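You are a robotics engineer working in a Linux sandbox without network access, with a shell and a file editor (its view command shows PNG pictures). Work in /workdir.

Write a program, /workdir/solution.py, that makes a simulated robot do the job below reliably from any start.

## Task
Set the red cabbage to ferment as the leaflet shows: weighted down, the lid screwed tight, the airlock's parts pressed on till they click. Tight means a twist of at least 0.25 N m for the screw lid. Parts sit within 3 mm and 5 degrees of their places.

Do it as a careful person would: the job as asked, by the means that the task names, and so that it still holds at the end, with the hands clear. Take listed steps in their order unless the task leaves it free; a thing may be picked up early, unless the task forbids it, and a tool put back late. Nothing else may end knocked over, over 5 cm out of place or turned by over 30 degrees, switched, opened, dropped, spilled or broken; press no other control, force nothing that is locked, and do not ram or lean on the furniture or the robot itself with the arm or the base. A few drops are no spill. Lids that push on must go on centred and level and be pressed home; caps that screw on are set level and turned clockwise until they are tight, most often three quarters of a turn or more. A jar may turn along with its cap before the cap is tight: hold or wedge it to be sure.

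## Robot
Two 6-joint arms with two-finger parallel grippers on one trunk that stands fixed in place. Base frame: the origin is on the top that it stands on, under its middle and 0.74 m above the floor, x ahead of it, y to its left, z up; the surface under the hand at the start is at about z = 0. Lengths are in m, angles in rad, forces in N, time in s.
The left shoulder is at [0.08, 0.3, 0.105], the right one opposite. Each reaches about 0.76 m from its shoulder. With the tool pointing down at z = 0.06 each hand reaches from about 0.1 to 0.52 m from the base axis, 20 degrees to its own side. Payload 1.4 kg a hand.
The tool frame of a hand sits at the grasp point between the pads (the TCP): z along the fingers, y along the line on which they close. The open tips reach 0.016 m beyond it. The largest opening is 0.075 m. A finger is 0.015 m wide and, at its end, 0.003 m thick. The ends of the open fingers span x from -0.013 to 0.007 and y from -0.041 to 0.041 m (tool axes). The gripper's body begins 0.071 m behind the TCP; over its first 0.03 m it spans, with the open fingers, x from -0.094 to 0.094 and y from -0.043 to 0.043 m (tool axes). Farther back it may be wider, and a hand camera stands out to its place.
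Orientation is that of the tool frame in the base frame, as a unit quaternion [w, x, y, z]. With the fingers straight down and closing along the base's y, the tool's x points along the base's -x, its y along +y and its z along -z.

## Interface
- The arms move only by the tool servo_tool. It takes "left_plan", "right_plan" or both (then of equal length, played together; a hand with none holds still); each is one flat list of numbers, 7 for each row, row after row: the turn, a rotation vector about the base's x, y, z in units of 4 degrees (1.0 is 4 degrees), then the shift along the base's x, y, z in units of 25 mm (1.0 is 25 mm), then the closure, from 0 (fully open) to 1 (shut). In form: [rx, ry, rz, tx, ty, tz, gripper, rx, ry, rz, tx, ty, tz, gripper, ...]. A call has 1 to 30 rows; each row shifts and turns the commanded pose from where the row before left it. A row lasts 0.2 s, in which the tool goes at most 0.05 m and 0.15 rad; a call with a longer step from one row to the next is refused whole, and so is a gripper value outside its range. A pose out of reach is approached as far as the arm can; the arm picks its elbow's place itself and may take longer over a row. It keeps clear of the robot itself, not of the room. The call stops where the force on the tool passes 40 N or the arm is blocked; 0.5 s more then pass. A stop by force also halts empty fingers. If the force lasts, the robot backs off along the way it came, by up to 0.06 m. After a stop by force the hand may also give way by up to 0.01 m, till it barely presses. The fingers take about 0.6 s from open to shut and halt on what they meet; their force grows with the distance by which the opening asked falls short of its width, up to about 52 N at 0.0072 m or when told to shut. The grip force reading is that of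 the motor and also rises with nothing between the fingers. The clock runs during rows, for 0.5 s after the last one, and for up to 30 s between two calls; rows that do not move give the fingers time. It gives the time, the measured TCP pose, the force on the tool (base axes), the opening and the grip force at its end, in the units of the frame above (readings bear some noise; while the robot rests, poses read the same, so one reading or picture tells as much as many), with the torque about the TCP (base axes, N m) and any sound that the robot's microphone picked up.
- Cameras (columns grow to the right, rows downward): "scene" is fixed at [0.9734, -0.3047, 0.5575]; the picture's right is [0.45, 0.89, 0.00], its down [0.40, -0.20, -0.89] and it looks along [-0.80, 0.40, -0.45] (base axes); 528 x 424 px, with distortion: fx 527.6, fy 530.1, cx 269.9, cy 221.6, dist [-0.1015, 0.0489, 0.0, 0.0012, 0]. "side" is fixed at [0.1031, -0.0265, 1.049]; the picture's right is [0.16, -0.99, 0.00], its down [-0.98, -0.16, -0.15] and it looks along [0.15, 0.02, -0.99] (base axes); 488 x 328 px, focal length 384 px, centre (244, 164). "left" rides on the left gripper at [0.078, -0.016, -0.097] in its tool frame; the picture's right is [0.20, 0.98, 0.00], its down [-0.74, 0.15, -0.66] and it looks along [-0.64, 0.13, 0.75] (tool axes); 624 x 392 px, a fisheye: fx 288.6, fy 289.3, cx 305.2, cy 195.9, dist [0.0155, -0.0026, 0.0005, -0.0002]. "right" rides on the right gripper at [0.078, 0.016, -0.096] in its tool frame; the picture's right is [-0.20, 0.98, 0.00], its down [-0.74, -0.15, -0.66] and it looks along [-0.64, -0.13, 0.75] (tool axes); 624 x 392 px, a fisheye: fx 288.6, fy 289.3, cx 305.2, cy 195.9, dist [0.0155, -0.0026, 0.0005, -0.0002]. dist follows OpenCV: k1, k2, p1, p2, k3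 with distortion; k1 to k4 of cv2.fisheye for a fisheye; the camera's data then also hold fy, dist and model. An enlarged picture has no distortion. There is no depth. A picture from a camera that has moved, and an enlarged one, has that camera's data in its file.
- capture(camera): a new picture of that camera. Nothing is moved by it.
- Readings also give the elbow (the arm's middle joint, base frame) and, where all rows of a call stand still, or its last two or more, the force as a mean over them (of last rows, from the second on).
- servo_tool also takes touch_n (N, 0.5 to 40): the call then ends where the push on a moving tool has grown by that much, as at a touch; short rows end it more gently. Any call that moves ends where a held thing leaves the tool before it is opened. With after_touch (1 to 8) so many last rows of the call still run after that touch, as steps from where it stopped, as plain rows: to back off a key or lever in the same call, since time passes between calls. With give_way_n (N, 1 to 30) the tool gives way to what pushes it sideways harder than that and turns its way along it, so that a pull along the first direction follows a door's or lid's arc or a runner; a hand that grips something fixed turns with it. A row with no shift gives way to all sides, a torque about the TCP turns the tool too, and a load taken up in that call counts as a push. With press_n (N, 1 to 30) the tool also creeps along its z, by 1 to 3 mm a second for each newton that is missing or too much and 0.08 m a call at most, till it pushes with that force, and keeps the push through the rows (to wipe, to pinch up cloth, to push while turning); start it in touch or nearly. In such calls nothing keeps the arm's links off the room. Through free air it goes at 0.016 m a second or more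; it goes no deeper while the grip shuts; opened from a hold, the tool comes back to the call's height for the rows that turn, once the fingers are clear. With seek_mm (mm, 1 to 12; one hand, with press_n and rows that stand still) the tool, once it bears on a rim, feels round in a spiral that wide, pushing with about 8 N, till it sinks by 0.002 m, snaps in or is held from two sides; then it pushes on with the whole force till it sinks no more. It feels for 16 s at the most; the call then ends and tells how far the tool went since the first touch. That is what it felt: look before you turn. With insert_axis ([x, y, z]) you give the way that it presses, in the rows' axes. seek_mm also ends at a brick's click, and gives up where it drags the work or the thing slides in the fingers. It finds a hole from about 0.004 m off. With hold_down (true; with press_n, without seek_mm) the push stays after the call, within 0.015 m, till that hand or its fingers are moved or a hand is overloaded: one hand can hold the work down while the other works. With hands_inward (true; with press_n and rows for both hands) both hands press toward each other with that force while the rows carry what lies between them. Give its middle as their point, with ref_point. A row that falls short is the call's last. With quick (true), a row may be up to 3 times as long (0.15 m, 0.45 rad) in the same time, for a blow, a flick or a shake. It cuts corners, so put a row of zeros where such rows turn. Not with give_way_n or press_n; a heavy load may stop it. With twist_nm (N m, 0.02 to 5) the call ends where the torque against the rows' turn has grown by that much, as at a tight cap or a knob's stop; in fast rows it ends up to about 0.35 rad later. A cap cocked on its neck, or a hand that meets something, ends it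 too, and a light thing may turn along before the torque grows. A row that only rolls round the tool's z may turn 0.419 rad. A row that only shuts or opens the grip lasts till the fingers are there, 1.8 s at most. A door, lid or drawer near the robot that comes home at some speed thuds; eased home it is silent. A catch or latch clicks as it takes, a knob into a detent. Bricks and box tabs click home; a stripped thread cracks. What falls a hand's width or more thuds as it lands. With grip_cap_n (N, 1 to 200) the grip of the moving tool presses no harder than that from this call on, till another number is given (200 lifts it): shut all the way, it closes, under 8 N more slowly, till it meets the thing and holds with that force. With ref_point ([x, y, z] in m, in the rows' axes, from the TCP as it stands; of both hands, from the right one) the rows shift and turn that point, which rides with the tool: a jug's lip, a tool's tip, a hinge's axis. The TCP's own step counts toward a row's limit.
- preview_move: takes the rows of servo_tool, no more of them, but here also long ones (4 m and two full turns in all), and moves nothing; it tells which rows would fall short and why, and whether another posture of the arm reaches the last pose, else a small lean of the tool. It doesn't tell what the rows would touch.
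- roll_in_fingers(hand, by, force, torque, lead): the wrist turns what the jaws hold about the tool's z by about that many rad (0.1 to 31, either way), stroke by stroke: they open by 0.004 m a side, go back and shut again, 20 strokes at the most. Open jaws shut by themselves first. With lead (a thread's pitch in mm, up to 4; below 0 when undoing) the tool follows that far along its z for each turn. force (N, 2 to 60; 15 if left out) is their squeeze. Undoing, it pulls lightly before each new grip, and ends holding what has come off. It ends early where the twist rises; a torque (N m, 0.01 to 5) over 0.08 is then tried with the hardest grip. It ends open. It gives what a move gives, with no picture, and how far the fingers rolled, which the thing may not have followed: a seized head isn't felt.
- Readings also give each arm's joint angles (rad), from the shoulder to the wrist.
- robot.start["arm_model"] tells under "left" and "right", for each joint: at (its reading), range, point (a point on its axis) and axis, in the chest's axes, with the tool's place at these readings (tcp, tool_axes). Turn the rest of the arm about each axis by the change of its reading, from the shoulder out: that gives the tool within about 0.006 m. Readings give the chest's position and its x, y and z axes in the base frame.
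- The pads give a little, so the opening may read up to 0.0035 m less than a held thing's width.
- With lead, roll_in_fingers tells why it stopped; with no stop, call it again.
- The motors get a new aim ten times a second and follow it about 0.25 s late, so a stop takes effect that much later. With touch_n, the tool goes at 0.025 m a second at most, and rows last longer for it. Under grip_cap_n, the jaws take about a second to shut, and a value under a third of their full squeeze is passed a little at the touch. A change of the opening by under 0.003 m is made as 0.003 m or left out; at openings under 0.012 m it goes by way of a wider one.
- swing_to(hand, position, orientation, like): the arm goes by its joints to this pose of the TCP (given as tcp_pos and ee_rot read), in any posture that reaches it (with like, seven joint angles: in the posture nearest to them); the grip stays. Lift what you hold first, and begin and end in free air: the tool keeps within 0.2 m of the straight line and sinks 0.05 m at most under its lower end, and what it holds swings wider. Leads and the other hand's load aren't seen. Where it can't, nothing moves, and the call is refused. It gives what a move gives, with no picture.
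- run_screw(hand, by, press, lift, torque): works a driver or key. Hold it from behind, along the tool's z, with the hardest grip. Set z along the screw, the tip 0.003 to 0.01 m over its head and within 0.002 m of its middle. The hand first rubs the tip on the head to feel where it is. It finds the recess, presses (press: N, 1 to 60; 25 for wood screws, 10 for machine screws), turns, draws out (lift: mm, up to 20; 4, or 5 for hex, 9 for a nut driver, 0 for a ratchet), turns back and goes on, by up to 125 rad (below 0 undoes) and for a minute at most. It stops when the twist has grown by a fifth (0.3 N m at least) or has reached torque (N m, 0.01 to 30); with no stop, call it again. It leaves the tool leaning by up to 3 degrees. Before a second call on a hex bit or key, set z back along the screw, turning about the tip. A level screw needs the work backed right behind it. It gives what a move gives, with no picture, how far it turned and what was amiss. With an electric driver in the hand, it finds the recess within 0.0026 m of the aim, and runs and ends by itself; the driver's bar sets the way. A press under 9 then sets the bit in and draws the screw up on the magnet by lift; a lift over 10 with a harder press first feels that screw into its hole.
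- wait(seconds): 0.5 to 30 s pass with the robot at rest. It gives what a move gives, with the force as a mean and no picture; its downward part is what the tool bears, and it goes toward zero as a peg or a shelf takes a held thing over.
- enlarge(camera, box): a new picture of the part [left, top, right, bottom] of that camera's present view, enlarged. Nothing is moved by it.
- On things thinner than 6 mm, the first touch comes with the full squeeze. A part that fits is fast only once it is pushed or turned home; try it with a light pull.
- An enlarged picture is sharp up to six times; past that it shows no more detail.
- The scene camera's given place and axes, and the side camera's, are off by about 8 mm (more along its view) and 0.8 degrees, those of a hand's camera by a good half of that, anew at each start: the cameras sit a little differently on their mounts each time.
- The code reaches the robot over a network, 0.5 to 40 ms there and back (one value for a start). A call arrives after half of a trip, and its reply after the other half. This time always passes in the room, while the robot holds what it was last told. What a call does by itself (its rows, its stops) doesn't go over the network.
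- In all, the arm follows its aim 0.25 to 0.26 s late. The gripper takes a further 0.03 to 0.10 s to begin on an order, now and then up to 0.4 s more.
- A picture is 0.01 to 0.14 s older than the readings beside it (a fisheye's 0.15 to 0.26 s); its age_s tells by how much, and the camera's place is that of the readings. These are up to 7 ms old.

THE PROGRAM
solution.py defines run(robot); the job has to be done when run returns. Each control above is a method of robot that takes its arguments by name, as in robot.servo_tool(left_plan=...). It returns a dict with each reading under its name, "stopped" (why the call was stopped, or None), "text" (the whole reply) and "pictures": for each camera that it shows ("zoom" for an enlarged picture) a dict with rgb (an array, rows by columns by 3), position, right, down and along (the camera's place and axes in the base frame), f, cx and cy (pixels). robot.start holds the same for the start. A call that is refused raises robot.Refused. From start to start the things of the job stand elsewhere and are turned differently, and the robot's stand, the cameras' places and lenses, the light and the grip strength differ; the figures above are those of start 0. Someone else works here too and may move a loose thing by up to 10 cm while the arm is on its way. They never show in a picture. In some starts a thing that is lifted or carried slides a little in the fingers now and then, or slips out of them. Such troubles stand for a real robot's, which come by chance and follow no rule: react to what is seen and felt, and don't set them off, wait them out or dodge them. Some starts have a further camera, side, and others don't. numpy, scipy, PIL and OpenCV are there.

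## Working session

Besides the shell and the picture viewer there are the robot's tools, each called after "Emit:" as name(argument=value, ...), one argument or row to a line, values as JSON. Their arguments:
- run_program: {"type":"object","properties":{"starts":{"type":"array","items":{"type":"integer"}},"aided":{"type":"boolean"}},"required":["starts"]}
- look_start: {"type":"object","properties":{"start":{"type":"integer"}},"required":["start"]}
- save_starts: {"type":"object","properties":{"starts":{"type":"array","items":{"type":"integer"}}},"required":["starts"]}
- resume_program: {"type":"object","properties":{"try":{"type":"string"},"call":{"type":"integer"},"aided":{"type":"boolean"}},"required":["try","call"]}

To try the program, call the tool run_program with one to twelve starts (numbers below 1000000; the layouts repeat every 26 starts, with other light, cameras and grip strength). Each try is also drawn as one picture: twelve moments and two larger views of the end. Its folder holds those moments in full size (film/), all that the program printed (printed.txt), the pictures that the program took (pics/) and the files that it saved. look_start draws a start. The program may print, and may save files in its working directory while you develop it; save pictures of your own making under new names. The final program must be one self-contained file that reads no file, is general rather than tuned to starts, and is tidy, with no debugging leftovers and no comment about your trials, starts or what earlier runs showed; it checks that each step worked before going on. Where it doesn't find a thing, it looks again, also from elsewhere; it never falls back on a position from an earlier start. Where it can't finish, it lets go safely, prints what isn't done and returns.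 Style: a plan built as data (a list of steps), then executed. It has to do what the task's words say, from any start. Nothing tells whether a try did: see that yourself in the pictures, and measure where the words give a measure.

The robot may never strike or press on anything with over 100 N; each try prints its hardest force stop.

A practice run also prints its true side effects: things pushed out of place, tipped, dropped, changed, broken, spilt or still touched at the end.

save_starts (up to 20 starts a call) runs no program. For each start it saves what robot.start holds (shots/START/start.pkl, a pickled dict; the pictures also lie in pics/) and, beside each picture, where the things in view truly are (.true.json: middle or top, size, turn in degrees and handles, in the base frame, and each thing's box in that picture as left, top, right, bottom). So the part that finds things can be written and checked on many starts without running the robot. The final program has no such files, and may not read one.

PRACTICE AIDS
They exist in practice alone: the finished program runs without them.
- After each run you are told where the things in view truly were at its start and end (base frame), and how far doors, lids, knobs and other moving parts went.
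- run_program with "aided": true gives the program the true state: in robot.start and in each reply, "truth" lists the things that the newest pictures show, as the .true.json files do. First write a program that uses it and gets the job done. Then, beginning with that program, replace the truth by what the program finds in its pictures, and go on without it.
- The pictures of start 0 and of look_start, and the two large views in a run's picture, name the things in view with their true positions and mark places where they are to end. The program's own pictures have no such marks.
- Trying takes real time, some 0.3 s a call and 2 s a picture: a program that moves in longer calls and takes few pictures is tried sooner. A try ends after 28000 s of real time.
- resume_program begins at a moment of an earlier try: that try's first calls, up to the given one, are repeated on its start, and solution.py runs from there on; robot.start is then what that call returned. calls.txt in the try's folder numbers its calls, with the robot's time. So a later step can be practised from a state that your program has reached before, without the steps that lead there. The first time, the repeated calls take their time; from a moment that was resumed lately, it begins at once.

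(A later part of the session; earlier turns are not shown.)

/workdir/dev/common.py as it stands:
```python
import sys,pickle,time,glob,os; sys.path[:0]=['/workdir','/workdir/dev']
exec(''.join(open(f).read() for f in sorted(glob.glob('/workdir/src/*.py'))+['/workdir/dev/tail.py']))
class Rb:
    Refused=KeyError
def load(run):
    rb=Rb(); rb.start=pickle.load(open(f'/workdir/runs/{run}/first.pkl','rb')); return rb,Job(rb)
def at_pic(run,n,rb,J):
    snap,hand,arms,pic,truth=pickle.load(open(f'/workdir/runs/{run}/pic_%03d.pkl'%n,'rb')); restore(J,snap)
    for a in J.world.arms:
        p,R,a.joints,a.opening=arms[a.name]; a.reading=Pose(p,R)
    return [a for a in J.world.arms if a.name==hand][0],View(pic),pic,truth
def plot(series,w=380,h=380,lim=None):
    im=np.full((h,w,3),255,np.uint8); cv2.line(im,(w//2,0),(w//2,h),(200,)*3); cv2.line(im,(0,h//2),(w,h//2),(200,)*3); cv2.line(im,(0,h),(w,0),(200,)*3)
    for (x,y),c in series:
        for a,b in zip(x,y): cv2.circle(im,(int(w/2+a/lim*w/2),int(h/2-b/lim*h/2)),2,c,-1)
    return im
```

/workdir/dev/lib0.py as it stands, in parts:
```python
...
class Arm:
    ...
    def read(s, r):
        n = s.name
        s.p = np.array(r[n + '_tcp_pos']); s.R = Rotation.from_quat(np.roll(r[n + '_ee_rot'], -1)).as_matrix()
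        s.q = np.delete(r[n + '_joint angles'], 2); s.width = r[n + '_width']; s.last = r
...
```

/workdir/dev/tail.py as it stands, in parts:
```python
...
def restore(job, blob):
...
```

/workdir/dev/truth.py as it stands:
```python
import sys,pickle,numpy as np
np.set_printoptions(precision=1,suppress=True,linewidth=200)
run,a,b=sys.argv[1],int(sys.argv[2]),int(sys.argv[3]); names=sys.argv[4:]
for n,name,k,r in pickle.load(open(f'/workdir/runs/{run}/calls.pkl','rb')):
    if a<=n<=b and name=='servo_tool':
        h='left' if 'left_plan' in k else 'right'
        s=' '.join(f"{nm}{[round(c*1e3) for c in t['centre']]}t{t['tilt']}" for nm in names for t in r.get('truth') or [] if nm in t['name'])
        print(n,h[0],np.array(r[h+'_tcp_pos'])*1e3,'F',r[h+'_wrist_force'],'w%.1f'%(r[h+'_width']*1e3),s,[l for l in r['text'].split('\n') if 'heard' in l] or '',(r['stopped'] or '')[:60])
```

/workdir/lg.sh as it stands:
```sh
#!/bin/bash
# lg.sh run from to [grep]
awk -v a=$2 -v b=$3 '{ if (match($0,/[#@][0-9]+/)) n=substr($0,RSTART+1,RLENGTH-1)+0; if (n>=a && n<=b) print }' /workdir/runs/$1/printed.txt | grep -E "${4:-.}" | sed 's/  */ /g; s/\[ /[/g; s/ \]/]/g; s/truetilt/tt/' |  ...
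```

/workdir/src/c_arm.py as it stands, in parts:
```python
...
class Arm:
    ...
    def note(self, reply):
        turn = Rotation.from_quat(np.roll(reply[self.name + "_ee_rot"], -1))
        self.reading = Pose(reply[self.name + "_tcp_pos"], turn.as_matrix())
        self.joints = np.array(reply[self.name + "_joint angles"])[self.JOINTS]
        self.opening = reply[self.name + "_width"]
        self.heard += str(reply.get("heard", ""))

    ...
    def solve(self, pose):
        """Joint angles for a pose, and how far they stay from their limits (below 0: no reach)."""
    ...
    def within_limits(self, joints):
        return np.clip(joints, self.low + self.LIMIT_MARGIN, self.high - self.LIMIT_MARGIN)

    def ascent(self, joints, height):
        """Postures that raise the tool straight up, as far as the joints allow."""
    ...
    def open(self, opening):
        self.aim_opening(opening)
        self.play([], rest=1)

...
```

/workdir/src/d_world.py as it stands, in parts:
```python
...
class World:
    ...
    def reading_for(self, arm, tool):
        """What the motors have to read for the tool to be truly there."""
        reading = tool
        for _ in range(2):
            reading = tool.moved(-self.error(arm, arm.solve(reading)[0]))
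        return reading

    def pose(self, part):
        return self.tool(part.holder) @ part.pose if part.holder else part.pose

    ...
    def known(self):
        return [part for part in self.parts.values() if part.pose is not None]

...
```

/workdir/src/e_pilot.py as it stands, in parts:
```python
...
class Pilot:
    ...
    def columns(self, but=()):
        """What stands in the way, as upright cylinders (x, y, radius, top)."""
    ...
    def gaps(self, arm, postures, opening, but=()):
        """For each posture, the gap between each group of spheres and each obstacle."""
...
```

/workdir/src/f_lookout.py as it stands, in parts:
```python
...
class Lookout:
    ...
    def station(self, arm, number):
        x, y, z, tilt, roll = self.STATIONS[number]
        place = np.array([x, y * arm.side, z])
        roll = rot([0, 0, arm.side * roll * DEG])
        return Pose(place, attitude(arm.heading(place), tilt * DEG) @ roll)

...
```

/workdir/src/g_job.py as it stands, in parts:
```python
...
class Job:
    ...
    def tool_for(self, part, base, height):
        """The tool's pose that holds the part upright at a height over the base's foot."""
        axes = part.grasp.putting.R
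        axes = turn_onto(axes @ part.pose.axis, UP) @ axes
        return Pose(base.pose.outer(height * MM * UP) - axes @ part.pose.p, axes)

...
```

View /workdir/pics/m.png

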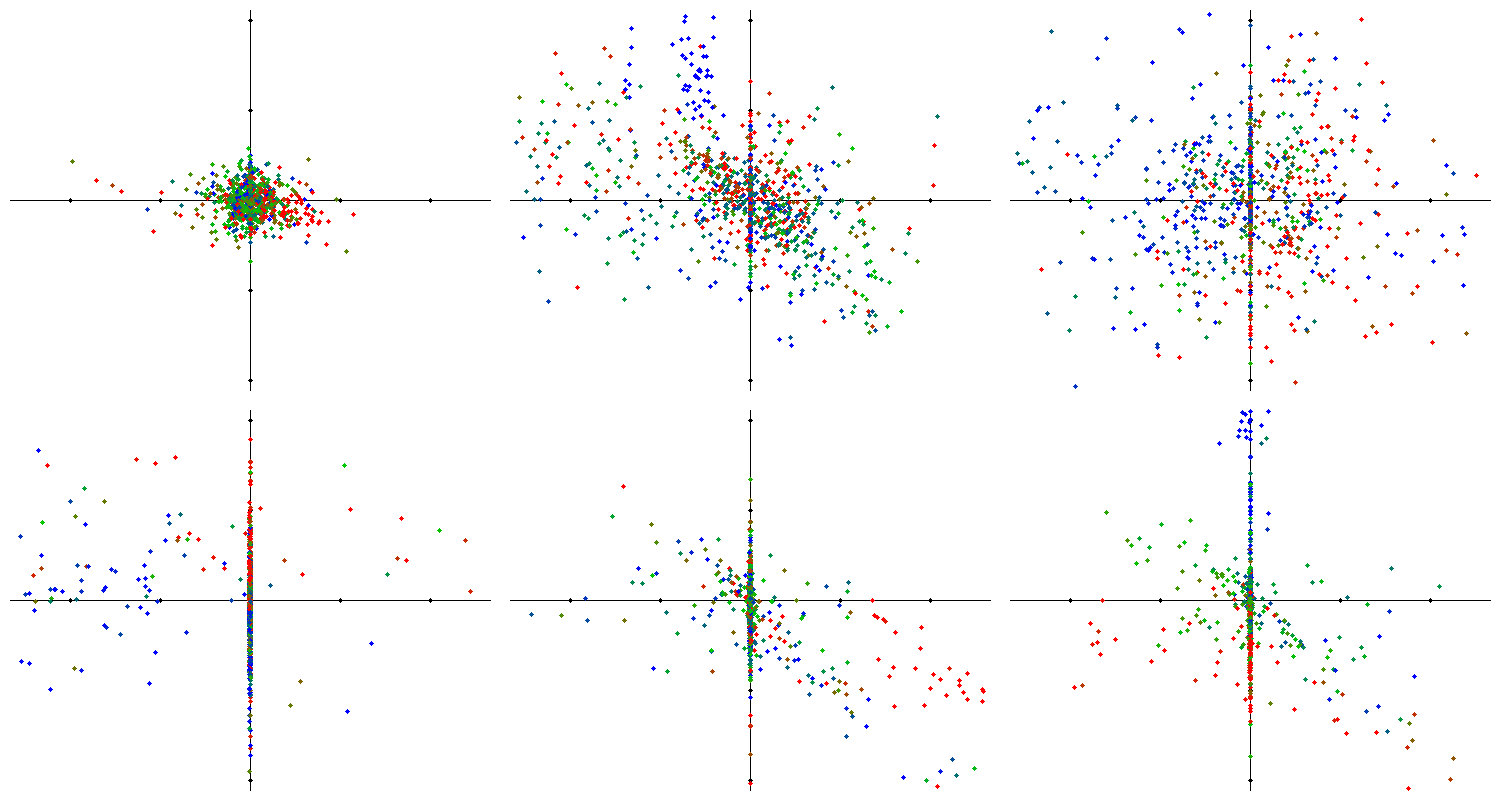

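```bash
cd /workdir && cat >> dev/common.py <<'E'
def at_state(run,n):
    rb,J=load(run); restore(J,open(f'/workdir/runs/{run}/state_%03d.pkl'%n,'rb').read())
    rep=[r for k,name,_,r in pickle.load(open(f'/workdir/runs/{run}/calls.pkl','rb')) if k<=n and name=='servo_tool']
    for a in J.world.arms:
        if rep: a.note(rep[-1])
    return J
def explain(J,arm,postures,opening,ends=None):
    cols=J.pilot.columns(); G=J.pilot.gaps(arm,postures,opening); n=len(cols)+1
    for i in np.argsort(G.min(0))[:5]:
        nm='self' if i==0 else f"{['fingers','hand','forearm','load'][(i-1)//n]} vs "+('partner' if (i-1)%n==n-1 else str(cols[(i-1)%n]*1e3))
        print('   ',nm,(G[:,i]*1e3).round().astype(int)[[0,G[:,i].argmin(),-1]],'at',G[:,i].argmin(),'/',len(G))
def routes(J,arm,tool,opening):
    goal=J.world.reading_for(arm,tool); ends=[arm.within_limits(arm.solve(p)[0]) for p in (arm.reading,goal)]
    print('from',arm.reading.p*1e3,'to',goal.p*1e3,'rooms',[round(arm.solve(p)[1],2) for p in (arm.reading,goal)])
    for h in (0,.12,.3):
        rise,fall=(arm.ascent(j,min(max(arm.reading.p[2],goal.p[2])+h,.38)) for j in ends)
        route=rise[:-1]+list(np.linspace(rise[-1],fall[-1],20))+fall[-2::-1]; print(' h',h,len(rise),len(fall)); explain(J,arm,route,opening)
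E
cat > dev/s7.py <<'E'
from common import *
J=at_state('019_start2',379); P=J.world.parts; a=P['float'].holder
print(a.low,a.high)
for h in (0,12,22,30):
    t=J.world.reading_for(a,J.tool_for(P['float'],P['cup'],73+h)); q,room=a.solve(t); print(h,t.p*1e3,q.round(2).tolist(),room)
J=at_state('019_start8',303); P=J.world.parts; a=P['bung'].holder; print('== 8'); routes(J,a,J.tool_for(P['bung'],P['lid'],66),a.opening)
J=at_state('019_start22',7); a=J.world.arms[1]; print('== 22',[(p.name,p.pose.p*1e3) for p in J.world.known()]); routes(J,a,J.lookout.station(a,0),.075)
E
cd dev; export OMP_NUM_THREADS=1; python3 s7.py; cd ..; W=150 ./lg.sh 019_start3 239 292 | grep -v -E '^==|^!! SETBACK in c|^Setb|fingers True'
```

```text
[-2.6 -1.5  0.  -1.5  0.  -2.1] [3.  2.1 3.1 1.5 3.1 2.1]
0 [359.2  71.5 310.6] [0.89, 0.46, 0.65, 1.2, 1.56, -0.03] 0.286123109450043
12 [359.3  71.2 322.2] [0.89, 0.56, 0.4, 1.34, 1.55, -0.03] 0.1432891821915055
22 [359.4  71.4 332.4] [0.89, 0.84, -0.19, 1.66, 1.55, -0.03] -1.0
30 [359.4  71.5 340.5] [0.89, 0.39, 0.72, 1.2, 1.55, -0.03] -1.0
== 8
from [ 158.5 -153.7   98.4] to [276.6  60.6 265.4] rooms [np.float64(0.29), np.float64(0.33)]
 h 0 8 1
    hand vs [   0.    0.   60. 2000.] [ 44   6 120] at 10 / 27
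    load vs [284.6  53.6  18.6 203.4] [214  22  22] at 26 / 27
    load vs [ 169.6 -159.8   33.    40. ] [ 25  25 270] at 0 / 27
    load vs [ 165.4 -218.3   33.    40. ] [ 27  27 312] at 0 / 27
    fingers vs [ 164.7 -222.5   17.    92.1] [ 30  30 313] at 0 / 27
 h 0.12 11 11
    hand vs [   0.    0.   60. 2000.] [ 44 -14 120] at 10 / 40
    load vs [284.6  53.6  18.6 203.4] [214  22  22] at 39 / 40
    load vs [ 169.6 -159.8   33.    40. ] [ 25  25 270] at 0 / 40
    load vs [ 165.4 -218.3   33.    40. ] [ 27  27 312] at 0 / 40
    fingers vs [ 164.7 -222.5   17.    92.1] [ 30  30 313] at 0 / 40
 h 0.3 11 11
    hand vs [   0.    0.   60. 2000.] [ 44 -14 120] at 10 / 40
    load vs [284.6  53.6  18.6 203.4] [214  22  22] at 39 / 40
    load vs [ 169.6 -159.8   33.    40. ] [ 25  25 270] at 0 / 40
    load vs [ 165.4 -218.3   33.    40. ] [ 27  27 312] at 0 / 40
    fingers vs [ 164.7 -222.5   17.    92.1] [ 30  30 313] at 0 / 40
== 22 [('jar', array([281.1,  91.2,  11.8])), ('plate', array([349. , 210.5,  12. ])), ('weight 1', array([274.7, 314. ,  12. ])), ('weight 2', array([359.4, 319.1,  12. ])), ('gasket', array([199.5, 201.4,  12.1]))]
from [ 399.5 -297.   130.8] to [ 220. -260.  210.] rooms [np.float64(0.06), np.float64(0.04)]
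 h 0 5 1
    fingers vs [3500.4   90.4 3000.   270. ] [ 26  -7 218] at 3 / 24
    fingers vs [  280.4 -3339.6  3000.    120. ] [ 3  3 98] at 0 / 24
    hand vs [3500.4   90.4 3000.   270. ] [ 27   6 238] at 2 / 24
    forearm vs [3500.4   90.4 3000.   270. ] [  7   7 270] at 0 / 24
    fingers vs [3470.4   90.4 3000.   130. ] [ 44  44 245] at 0 / 24
 h 0.12 14 5
    fingers vs [3500.4   90.4 3000.   270. ] [ 26 -17 218] at 6 / 37
    fingers vs [  280.4 -3339.6  3000.    120. ] [ 3  3 98] at 0 / 37
    hand vs [3500.4   90.4 3000.   270. ] [ 27   6 238] at 2 / 37
    forearm vs [3500.4   90.4 3000.   270. ] [  7   7 270] at 0 / 37
    fingers vs [3470.4   90.4 3000.   130. ] [ 44  44 245] at 0 / 37
 h 0.3 20 7
    fingers vs [3500.4   90.4 3000.   270. ] [ 26 -17 218] at 6 / 45
    fingers vs [  280.4 -3339.6  3000.    120. ] [ 3  3 98] at 0 / 45
    hand vs [3500.4   90.4 3000.   270. ] [ 27   6 238] at 2 / 45
    forearm vs [3500.4   90.4 3000.   270. ] [  7   7 270] at 0 / 45
    fingers vs [3470.4   90.4 3000.   130. ] [ 44  44 245] at 0 / 45
 @239 r jar ok s0.62 x2 tw[-1.8 0.1 -1.1][0.1 0. 0.1] at[262.1 44.9 11.7] lean[0. 0.] err[5.1 -1.1 -0.6] tt 0 yaw -87.0
 @239 r lid ok s0.64 x3 tw[0.7 0.4 0.7][0.1 -0.1 -0.5] at[262.4 44.8 159.7] lean[0.2 -0.3] err[5.5 -1.4 0.6] tt 0 yaw -171.0
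 SEAT lid True [0.8 0.2 0.4]
 #240 t289/811 r n12 d[-60.6 -178.3 9.4] r[-3.4 -0.7 8.6] -> [202.1 -132.3 243.6] w75.0/0 F[0.2 2.2 3.4] T[0.06, -0.1, -0.05] 
 #241 preview_move left hand would fall short: row 3 (row 3: the arm would meet the robot's body; short by 0. None
 #242 preview_move left hand would fall short: row 3 (row 3: the arm would meet the robot's body; short by 0. None
 #243 preview_move left hand would fall short: row 3 (row 3: the arm would meet the robot's body; short by 0. None
 #244 preview_move left hand would fall short: row 3 (row 3: the arm would meet the robot's body; short by 0. None
 #245 preview_move left hand would fall short: row 3 (row 3: the arm would meet the robot's body; short by 0. None
 #246 preview_move left hand would fall short: row 3 (row 3: the arm would meet the robot's body; short by 0. None
 #247 preview_move left hand would fall short: row 3 (row 3: the arm would meet the robot's body; short by 0. None
 #248 preview_move left hand would fall short: row 3 (row 3: the arm would meet the robot's body; short by 0. None
 #249 preview_move left hand would fall short: row 3 (row 3: the arm would meet the robot's body; short by 0. None
 #250 preview_move left hand would fall short: row 3 (row 3: the arm would meet the robot's body; short by 0. None
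 #251 preview_move left hand would fall short: row 3 (row 3: the arm would meet the robot's body; short by 0. None
 #252 preview_move left hand would fall short: row 3 (row 3: the arm would meet the robot's body; short by 0. None
 #253 preview_move left hand would fall short: row 3 (row 3: the arm would meet the robot's body; short by 0. None
 #254 preview_move left hand would fall short: row 3 (row 3: the arm would meet the robot's body; short by 0. None
 #255 preview_move left hand would fall short: row 3 (row 3: the arm would meet the robot's body; short by 0. None
 #256 preview_move left hand would fall short: row 3 (row 3: the arm would meet the robot's body; short by 0. None
 #257 preview_move left hand would fall short: row 3 (row 3: the arm would meet the robot's body; short by 0. None
 #258 preview_move left hand would fall short: row 3 (row 3: the arm would meet the robot's body; short by 0. None
 #259 t298/827 l n26 d[100.8 247.4 -22.8] r[1.4 10.4 91.2] -> [239. 444.7 216.8] w75.0/0 F[2.4 1.3 3.5] T[-0.01, 0.09, 0.0] 
 #260 preview_move right hand would fall short: row 3 (row 3: the arm would meet the other arm; short by 0.00 None
 #261 preview_move every row is in reach None
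 grasp right tilt 45 spin 127
!! SETBACK in take no free way for the hand
 #262 preview_move left hand would fall short: row 3 (row 3: the arm would meet the robot's body; short by 0. None
 #263 preview_move left hand would fall short: row 3 (row 3: the arm would meet the robot's body; short by 0. None
 #264 preview_move left hand would fall short: row 3 (row 3: the arm would meet the robot's body; short by 0. None
 #265 preview_move left hand would fall short: row 3 (row 3: the arm would meet the robot's body; short by 0. None
 #266 preview_move left hand would fall short: row 3 (row 3: the arm would meet the robot's body; short by 0. None
 #267 preview_move left hand would fall short: row 3 (row 3: the arm would meet the robot's body; short by 0. None
 #268 preview_move left hand would fall short: row 3 (row 3: the arm would meet the robot's body; short by 0. None
 #269 preview_move left hand would fall short: row 3 (row 3: the arm would meet the robot's body; short by 0. None
 #270 preview_move left hand would fall short: row 3 (row 3: the arm would meet the robot's body; short by 0. None
 #271 preview_move left hand would fall short: row 3 (row 3: the arm would meet the robot's body; short by 0. None
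 #272 preview_move left hand would fall short: row 3 (row 3: the arm would meet the robot's body; short by 0. None
 #273 preview_move left hand would fall short: row 3 (row 3: the arm would meet the robot's body; short by 0. None
 #274 preview_move left hand would fall short: row 3 (row 3: the arm would meet the robot's body; short by 0. None
 #275 preview_move left hand would fall short: row 3 (row 3: the arm would meet the robot's body; short by 0. None
 #276 preview_move left hand would fall short: row 3 (row 3: the arm would meet the robot's body; short by 0. None
 #277 preview_move left hand would fall short: row 3 (row 3: the arm would meet the robot's body; short by 0. None
 #278 preview_move left hand would fall short: row 3 (row 3: the arm would meet the robot's body; short by 0. None
 #279 preview_move left hand would fall short: row 3 (row 3: the arm would meet the robot's body; short by 0. None
 #280 t307/849 l n4 d[2.1 2.5 2.6] r[0.3 -0.3 0.] -> [242.6 448.8 220.1] w75.0/0 F[-1.7 -1.4 -4.4] T[0.03, 0.01, 0.01] 
 #281 preview_move right hand would fall short: row 3 (row 3: the arm would meet the other arm; short by 0.02 None
 #282 preview_move right hand would fall short: row 3 (row 3: the arm would meet the other arm; short by 0.00 None
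 #283 preview_move every row is in reach None
 grasp right tilt 45 spin 127
!! SETBACK in take no free way for the hand
 #284 preview_move every row is in reach None
 grasp left tilt 20 spin 21
 #285 t320/868 l n24 d[-75.6 -175.5 -160.3] r[1.1 2. -17.9] -> [166.9 275.3 60.7] w75.0/0 F[0.5 -1.9 1.] T[0.01, 0.06, 0.02] 
 @286 l ring ok s0.80 x1 tw[-0.8 0.6 0.7][-0. 0.3 0.5] at[172.9 270.4 12.1] lean[0. 0.] err[2.9 -0.6 -0.2] tt 0 yaw -89.0
 #287 t321/872 l n4 d[1.5 -2.5 -20.4] r[0. 0.4 -0.3] -> [168.6 272.6 41.2] w75.0/0 F[-0.5 -0.5 3.6] T[0.04, 0.04, -0.03] 
 @288 l ring ok s0.77 x1 tw[0.1 -0.7 -0.4][0.1 0.2 0.4] at[172.3 270.1 12.] lean[0. 0.] err[2.3 -0.9 -0.2] tt 0 yaw -89.0
 #289 t323/876 l n4 d[-0.6 -0. -11.9] r[0. -0. 0.5] -> [167.5 272.8 29.7] w75.0/0 F[0.9 0.4 2.6] T[0.0, 0.06, -0.03] 
 #290 t325/880 l n2 d[0. 0. 0.] r[0. 0. 0.] -> [167.9 272.4 29.5] w54.1/15 F[-1.8 -1.1 -0.3] T[-0.03, 0.06, 0.0] {'grip_cap_n': 15} 
 #291 t326/881 l n3 d[-0.4 0.2 14.9] r[-0. -0. -0.] -> [167.9 272.4 29.5] w54.1/14 F[-1.6 -1.2 -0.8] T[0.02, 0.04, -0.02] ["left hand out of reach, ap
 #292 t327/883 l n2 d[0. 0. 0.] r[0. 0. 0.] -> [168. 272.4 29.5] w54.1/15 F[-1.7 -0.2 0.4] T[0.01, 0.04, -0.02] 
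```

```bash
cd /workdir && cat dev/x_oracle.py; grep -v -E '^  #|^---' runs/018_start3/printed.txt | cut -c1-200 | head -50; cat dev/s2.py; cat tr.py
```

```text
import re
def experiment(job, spy):
    out = []
    for arm in job.world.arms:
      for z, closure in ((.02, 0), (.02, .6), (.064, .3)) if arm.name == 'left' else ((.064, .3),):
        for tilt in (-15, 0, 10, 20, 35, 45):
            line = []
            for turn in range(-120, 121, 20):
                arm.closure = closure; h0 = -arm.side * 20 * DEG; R = attitude(h0 + turn * DEG, tilt * DEG); rs = np.arange(.215, .084, -.005)
                poses = [Pose(arm.foot + [r * np.cos(h0), r * np.sin(h0), z] - R @ PADS, R) for r in rs]
                post = np.linspace(arm.joints, arm.solve(poses[0])[0], 4)[1:-1]
                rows = arm.rows([arm.links(j)[-1] for j in post] + poses, arm.reading, np.inf)
                try: text = spy.r.preview_move(**arm.plan(rows))['text']
                except spy.Refused as e: text = 'fall short: row 3 ' + str(e)
                m = re.search(r'fall short: row ([\d, ]+)', text); bad = [int(x) - 3 for x in re.findall(r'\d+', m.group(1)) if int(x) >= 3] if m else []
                rmin = rs[bad[0]] + .005 if bad else rs[-1]; out.append((arm.name, z, closure, tilt, turn, rmin, text)); line.append('%3.0f%s' % (rmin * 1e3, 'b' if 'body' in text else 'j' if bad else ' '))
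            print(arm.name, z, closure, '%3d' % tilt, ' '.join(line))
    pickle.dump(out, open('oracle.pkl', 'wb'))
left 0.02 0 -15 175b 140b 120b 100b 125b 130b 125b  95b  85   95b 120b 130b 145b
left 0.02 0   0 150b 135b 130b 120b 135b 160b 160b 115b  95b 115b 130b 135b 150b
left 0.02 0  10 150b 135b 130b 130b 140b 180b 185b 140b 110b 130b 135b 135b 150b
left 0.02 0  20 220j 135b 130b 135b 145b 200b 200b 150b 120b 135b 135b 130b 220j
left 0.02 0  35 220j 215j 130b 135b 130b 200b 210b 205b 155b 140b 130b 215j 220j
left 0.02 0  45 220j 220j 165j 135b 155b 195b 205b 210b 165b 135b 165j 220j 220j
left 0.02 0.6 -15 175b 140b 120b 100b 125b 130b 125b  95b  85   95b 120b 130b 145b
left 0.02 0.6   0 150b 135b 130b 120b 135b 160b 160b 115b  95b 115b 130b 135b 150b
left 0.02 0.6  10 150b 135b 130b 130b 140b 180b 185b 140b 110b 130b 135b 135b 150b
left 0.02 0.6  20 220j 135b 130b 135b 145b 200b 200b 150b 120b 135b 135b 130b 220j
left 0.02 0.6  35 220j 215j 130b 135b 130b 200b 210b 205b 155b 140b 130b 215j 220j
left 0.02 0.6  45 220j 220j 165j 135b 155b 195b 205b 210b 165b 135b 165j 220j 220j
left 0.064 0.3 -15 150b 125b 115b 105b  90b 100b 100b  85   85  100b 115b 125b 150b
left 0.064 0.3   0 145b 125b 120b 115b 110b 130b 130b  85   95b 115b 125b 125b 145b
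left 0.064 0.3  10 135b 125b 125b 120b 115b 160b 160b  85  100b 120b 125b 125b 135b
left 0.064 0.3  20 220j 120b 130b 130b 110b 180b 185b  90b 110b 130b 130b 120b 220j
left 0.064 0.3  35 220j 215j 130b 140b 130b 215b 220b 160b 125b 135b 130b 215j 220j
left 0.064 0.3  45 220j 220j 165j 145b 140b 220b 220b 175b 140b 140b 165j 220j 220j
right 0.064 0.3 -15 150b 125b 115b 105b  85   85  100b 100b  90b 105b 115b 125b 150b
right 0.064 0.3   0 145b 125b 125b 115b  95b  85  130b 135b 110b 115b 125b 125b 145b
right 0.064 0.3  10 135b 125b 125b 120b 100b  85  160b 160b 115b 125b 125b 125b 135b
right 0.064 0.3  20 220j 120b 130b 130b 110b  95b 185b 180b 115b 130b 130b 120b 220j
right 0.064 0.3  35 220j 215j 130b 135b 125b 165b 215b 215b 130b 140b 130b 215j 220j
right 0.064 0.3  45 220j 220j 165j 140b 140b 175b 220b 220b 140b 145b 160j 220j 220j
import sys,pickle,time,glob; sys.path[:0]=['/workdir','/workdir/dev']
exec(''.join(open(f).read() for f in sorted(glob.glob('/workdir/src/*.py'))))
np.set_printoptions(precision=2,suppress=True,linewidth=200)
import tr
from vis0 import NAMES
class Rb: Refused=KeyError; preview_move=lambda s,**k: dict(text='')
for s in map(int,sys.argv[1:]):
    rb=Rb(); rb.start=tr.start(s); J=Job(rb); W=J.world; k=1
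    for t in tr.truth(s):
        if t['name'] in NAMES:
            n=NAMES[t['name']]
            if n=='weight': n+=' %d'%k; k+=1
            p=W.parts[n]; W.put(p,Pose([*t['centre'][:2],t['foot_top_z'][0]]),spread(MM,MM)); W.welcome(p)
    if W.missing(): print(s,'missing',[p.name for p in W.missing()]); continue
    for a in W.arms:
        a.reading=Pose([0.26, 0.33 * a.side, 0.21], attitude(0, 22 * DEG)); a.joints=a.solve(a.reading)[0]
    out=[]; t0=time.time()
    for st in PLAN:
        p,b=W.parts[st.part],W.parts[st.base]
        try:
            g=next(filter(None,(J.hands.choose_grasp(a,p,b,st) for a in sorted(W.arms,key=lambda a:np.linalg.norm(a.foot-p.pose.p))))); g.hold=g.taking; tool=p.pose@g.hold; q=g.arm.solve(tool)[0]
            G=J.pilot.gaps(g.arm,[q],p.opening(),[p])[0]; G[1]=1
            out.append('%s:%s t%.0f h%.0f g%.0f o%.1f'%(p.name[:4],g.arm.name[0],angle_between(g.hold.axis,-UP)/DEG,(np.arctan2(g.hold.axis[1],g.hold.axis[0])-g.arm.heading(p.pose.p))/DEG,G.min()*1e3,J.pilot.obscurity(g.arm,tool+12*MM*UP,p)))
        except StopIteration as e: out.append(str(e))
        p.pose=Pose(b.pose.outer(st.seat*MM*UP)); p.fitted=True
    print(s,W.parts['jar'].pose.p[:2],' | '.join(out),'%.0fs'%(time.time()-t0))
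import json,glob,pickle,numpy as np
def truth(s):
    d={}
    for f in sorted(glob.glob(f'/workdir/shots/{s}/pics/*.true.json')):
        for t in json.load(open(f))['things']:
            d[(t['name'],tuple(t['centre']))]=t
    return list(d.values())
def start(s): return pickle.load(open(f'/workdir/shots/{s}/start.pkl','rb'))
```

```bash
cd /workdir && sed -i 's/s\/truetilt\/tt\//s\/truetilt\/tt\/; s\/ t[0-9]*\\\/[0-9]*\/\/; s\/ T\\[[^]]*\\]\/\/; s\/\\[.stops so far[^]]*\\]\/\/; s\/ yaw.*\/\//' lg.sh; grep -h "SEAT gasket" runs/019*/printed.txt | tr '\n' ' '; echo; W=150 ./lg.sh 019_start17 124 132 | grep -v -E '^==|^!! SETBACK in c|^Setb|fingers True|jar ok'; python3 dev/truth.py 019_start17 125 132 gasket jar; W=150 ./lg.sh 019_start18 20 62 | grep -v -E '^==|^!! SETBACK in c|^Setb|fingers True|jar ok' | grep -E 'plate|#' | tail -22
```

```text
   SEAT gasket True [0.3 0.5 0.1]    SEAT gasket False [3.  1.  2.9]    SEAT gasket False [3.1 1.1 3. ]    SEAT gasket True [0.8 0.7 0.2]    SEAT gasket True [0.4 0.5 0.2]    SEAT gasket False [2.7 1.5 2.4]    SEAT gasket False [2.7 1.6 2.4]    SEAT gasket False [3.3 2.3 3. ]    SEAT gasket False [3.3 2.4 3. ]    SEAT gasket True [0.7 1.3 0.1]    SEAT gasket True [1.1 0.7 0.2]    SEAT gasket True [1.  0.9 0.1]    SEAT gasket False [2.8 0.8 2.3]    SEAT gasket False [2.7 0.9 2.3]    SEAT gasket True [0.2 0.4 0.2]    SEAT gasket True [-0.1  0.2  0.2]    SEAT gasket False [2.9 1.3 2.9]    SEAT gasket False [2.9 1.3 2.9]    SEAT gasket True [0.4 0.9 0.1] 
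 #124 l n1 d[-0.6 0.3 2.4] r[-0.3 -0.4 -0.] -> [315.6 112.6 196.9] w8.7/29 F[4.2 -3.7 2.7] 
 #125 l n3 d[0.1 -0. -5.2] r[0. -0. 0.] -> [315.9 111.6 192.2] w8.7/28 F[4.8 -2.3 5.] 
 @126 r gasket ok s0.77 x1 tw[-1.3 0.5 1.1][0.2 0.3 -0.2] at[295.5 71.8 169.8] lean[-0. 0.2] err[0.5 -3.2 0.6] tt 0
 @127 l gasket ok s0.89 x0 tw[0.1 -0.4 -0.4][0. -0.1 0.4] at[296.2 71.8 170.1] lean[-0.1 0.2] err[1.2 -3.2 0.9] tt 0
 #128 l n2 d[0. 0. -0.5] r[0. -0. 0.] -> [316.3 112.6 191.9] w8.7/28 F[3.4 -3.1 4.1] 
 #129 l n1 d[0. 0. 0.] r[0. 0. 0.] -> [316.4 112.8 191.8] w20.7/0 F[-0.5 -0.8 0.3] 
 #130 l n3 d[-0.5 0.4 14.7] r[-0. -0. 0.] -> [317.4 111.2 206.4] w20.7/0 F[-4.2 2.3 -4.] 
 @131 r gasket ok s0.83 x6 tw[-1.3 2.5 -1.][-0.2 -0.7 -2.5] at[295.2 72.1 167.1] lean[-2.2 1.2] err[0. -2.8 -0.1] tt 2
 @132 l gasket ok s0.89 x3 tw[-0.2 0.9 -0.1][0.2 0.3 0.2] at[295.2 72.2 167.4] lean[-2.1 1.] err[-0. -2.7 0.2] tt 2
 SEAT gasket False [2.7 1.5 2.4]
125 l [315.9 111.6 192.2] F [4.8, -2.3, 5.0] w8.7 gasket[295, 75, 174]t0 jar[294, 76, 92]t0  
128 l [316.3 112.6 191.9] F [3.4, -3.1, 4.1] w8.7 gasket[295, 75, 174]t0 jar[294, 76, 92]t0  
129 l [316.4 112.8 191.8] F [-0.5, -0.8, 0.3] w20.7 gasket[295, 75, 172]t2 jar[294, 76, 92]t0  
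130 l [317.4 111.2 206.4] F [-4.2, 2.3, -4.0] w20.7 gasket[295, 75, 172]t2 jar[294, 76, 92]t0  
 #32 l n30 d[-16. 16.1 -6.] r[-33.4 26.2 125.8] -> [251.7 137.1 209.3] w75.0/0 F[-0.7 0.9 -1.2] 
 #33 l n11 d[26.9 1.9 8.2] r[-11. 7.7 38.9] -> [280.1 138.2 218.4] w75.0/0 F[2.4 -1.9 3.4] 
 @34 l plate MISS s0.31 x20 tw[-1.7 5.1 -0.9][-0.7 -0.5 0.6] at[282.8 189.7 11.6] lean[0. 0.] err[-159.2 16.7 -1.1] tt 0
 #37 r n30 d[-15.5 -10.8 -8.8] r[39.8 25.4 -129.7] -> [241.7 -155.1 230.8] w75.0/0 F[2. 2.2 3.9] 
 #38 r n11 d[24.5 0. 3.3] r[11.1 6.1 -34.5] -> [265.4 -154.2 233.3] w75.0/0 F[1.3 2.8 2.6] 
 #40 l n16 d[-47.7 180. -26.2] r[8.7 -3.2 14.4] -> [229.4 318.1 191.] w75.0/0 F[1. 1. 4.] 
 #43 r n18 d[-53. -177.8 -31.4] r[-9.7 -3.6 -14.8] -> [211.1 -330.5 202.7] w75.0/0 F[1.6 -0.5 3.2] 
 #45 l n20 d[134.2 -45.3 -1.] r[29.1 1.5 -96.8] -> [362.1 271.4 191.4] w75.0/0 F[-4.7 0.5 -3.2] 
 #47 r n20 d[152. 39. 5.4] r[-32.6 4.5 95.6] -> [362.7 -289.8 207.6] w75.0/0 F[-5. -1.3 -3.6] 
 #49 l n14 d[-109.1 168.9 20.7] r[-4.4 -5.9 62.5] -> [256.1 440.2 212.] w75.0/0 F[2.3 1.2 2.6] 
 #51 r n15 d[-126.4 -179. 17.] r[4.5 -6.2 -60.6] -> [237.9 -470.7 225.2] w75.0/0 F[1.6 -1.1 2.] 
 #53 r n24 d[44.2 376.1 25.4] r[0.2 -11.2 98.1] -> [282. -98.2 250.1] w75.0/0 F[-0.2 -0.1 -2.6] 
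 #54 preview_move every row is in reach None
 #55 l n25 d[37.5 -262. -127.5] r[-1.4 1. -28.2] -> [291.4 178.8 86.4] w28.0/0 F[-0.8 -0.3 2.8] 
 @56 l plate ok s0.58 x12 tw[-4.1 4.2 9.4][0.3 0.3 0.5] at[296.8 187.1 11.3] lean[0. 0.] err[-145.2 14.1 -1.3] tt 0
 #57 l n7 d[13.6 -2.4 -35.8] r[0. 0.4 -0.5] -> [306.7 176.8 50.] w28.0/0 F[-0.6 -1. 3.4] 
 @58 l plate ok s0.55 x13 tw[-0.5 2.9 -3.1][0.2 0. 0.1] at[297.1 186.2 11.6] lean[0. 0.] err[-144.9 13.2 -1.1] tt 0
 #59 l n4 d[-2.3 -0.7 -7.5] r[-0.2 0.4 -0.9] -> [304.1 177.1 42.7] w28.0/0 F[-0.1 -0.9 2.6] 
 #60 l n1 d[0.3 -1. -1.1] r[0.1 0.2 -0.1] -> [304.2 175.9 40.7] w28.0/0 F[-0.5 0.6 1.8] 
 #61 l n2 d[0. 0. 0.] r[0. 0. 0.] -> [304. 174.7 40.] w0.6/0 F[-3.5 2.8 -1.] {'grip_cap_n': 30} 
 #62 l n1 d[0. 0. 0.] r[0. 0. 0.] -> [304. 174.9 40.1] w27.4/0 F[-0.1 0.5 0.3] 
!! SETBACK in take the fingers missed the plate
```

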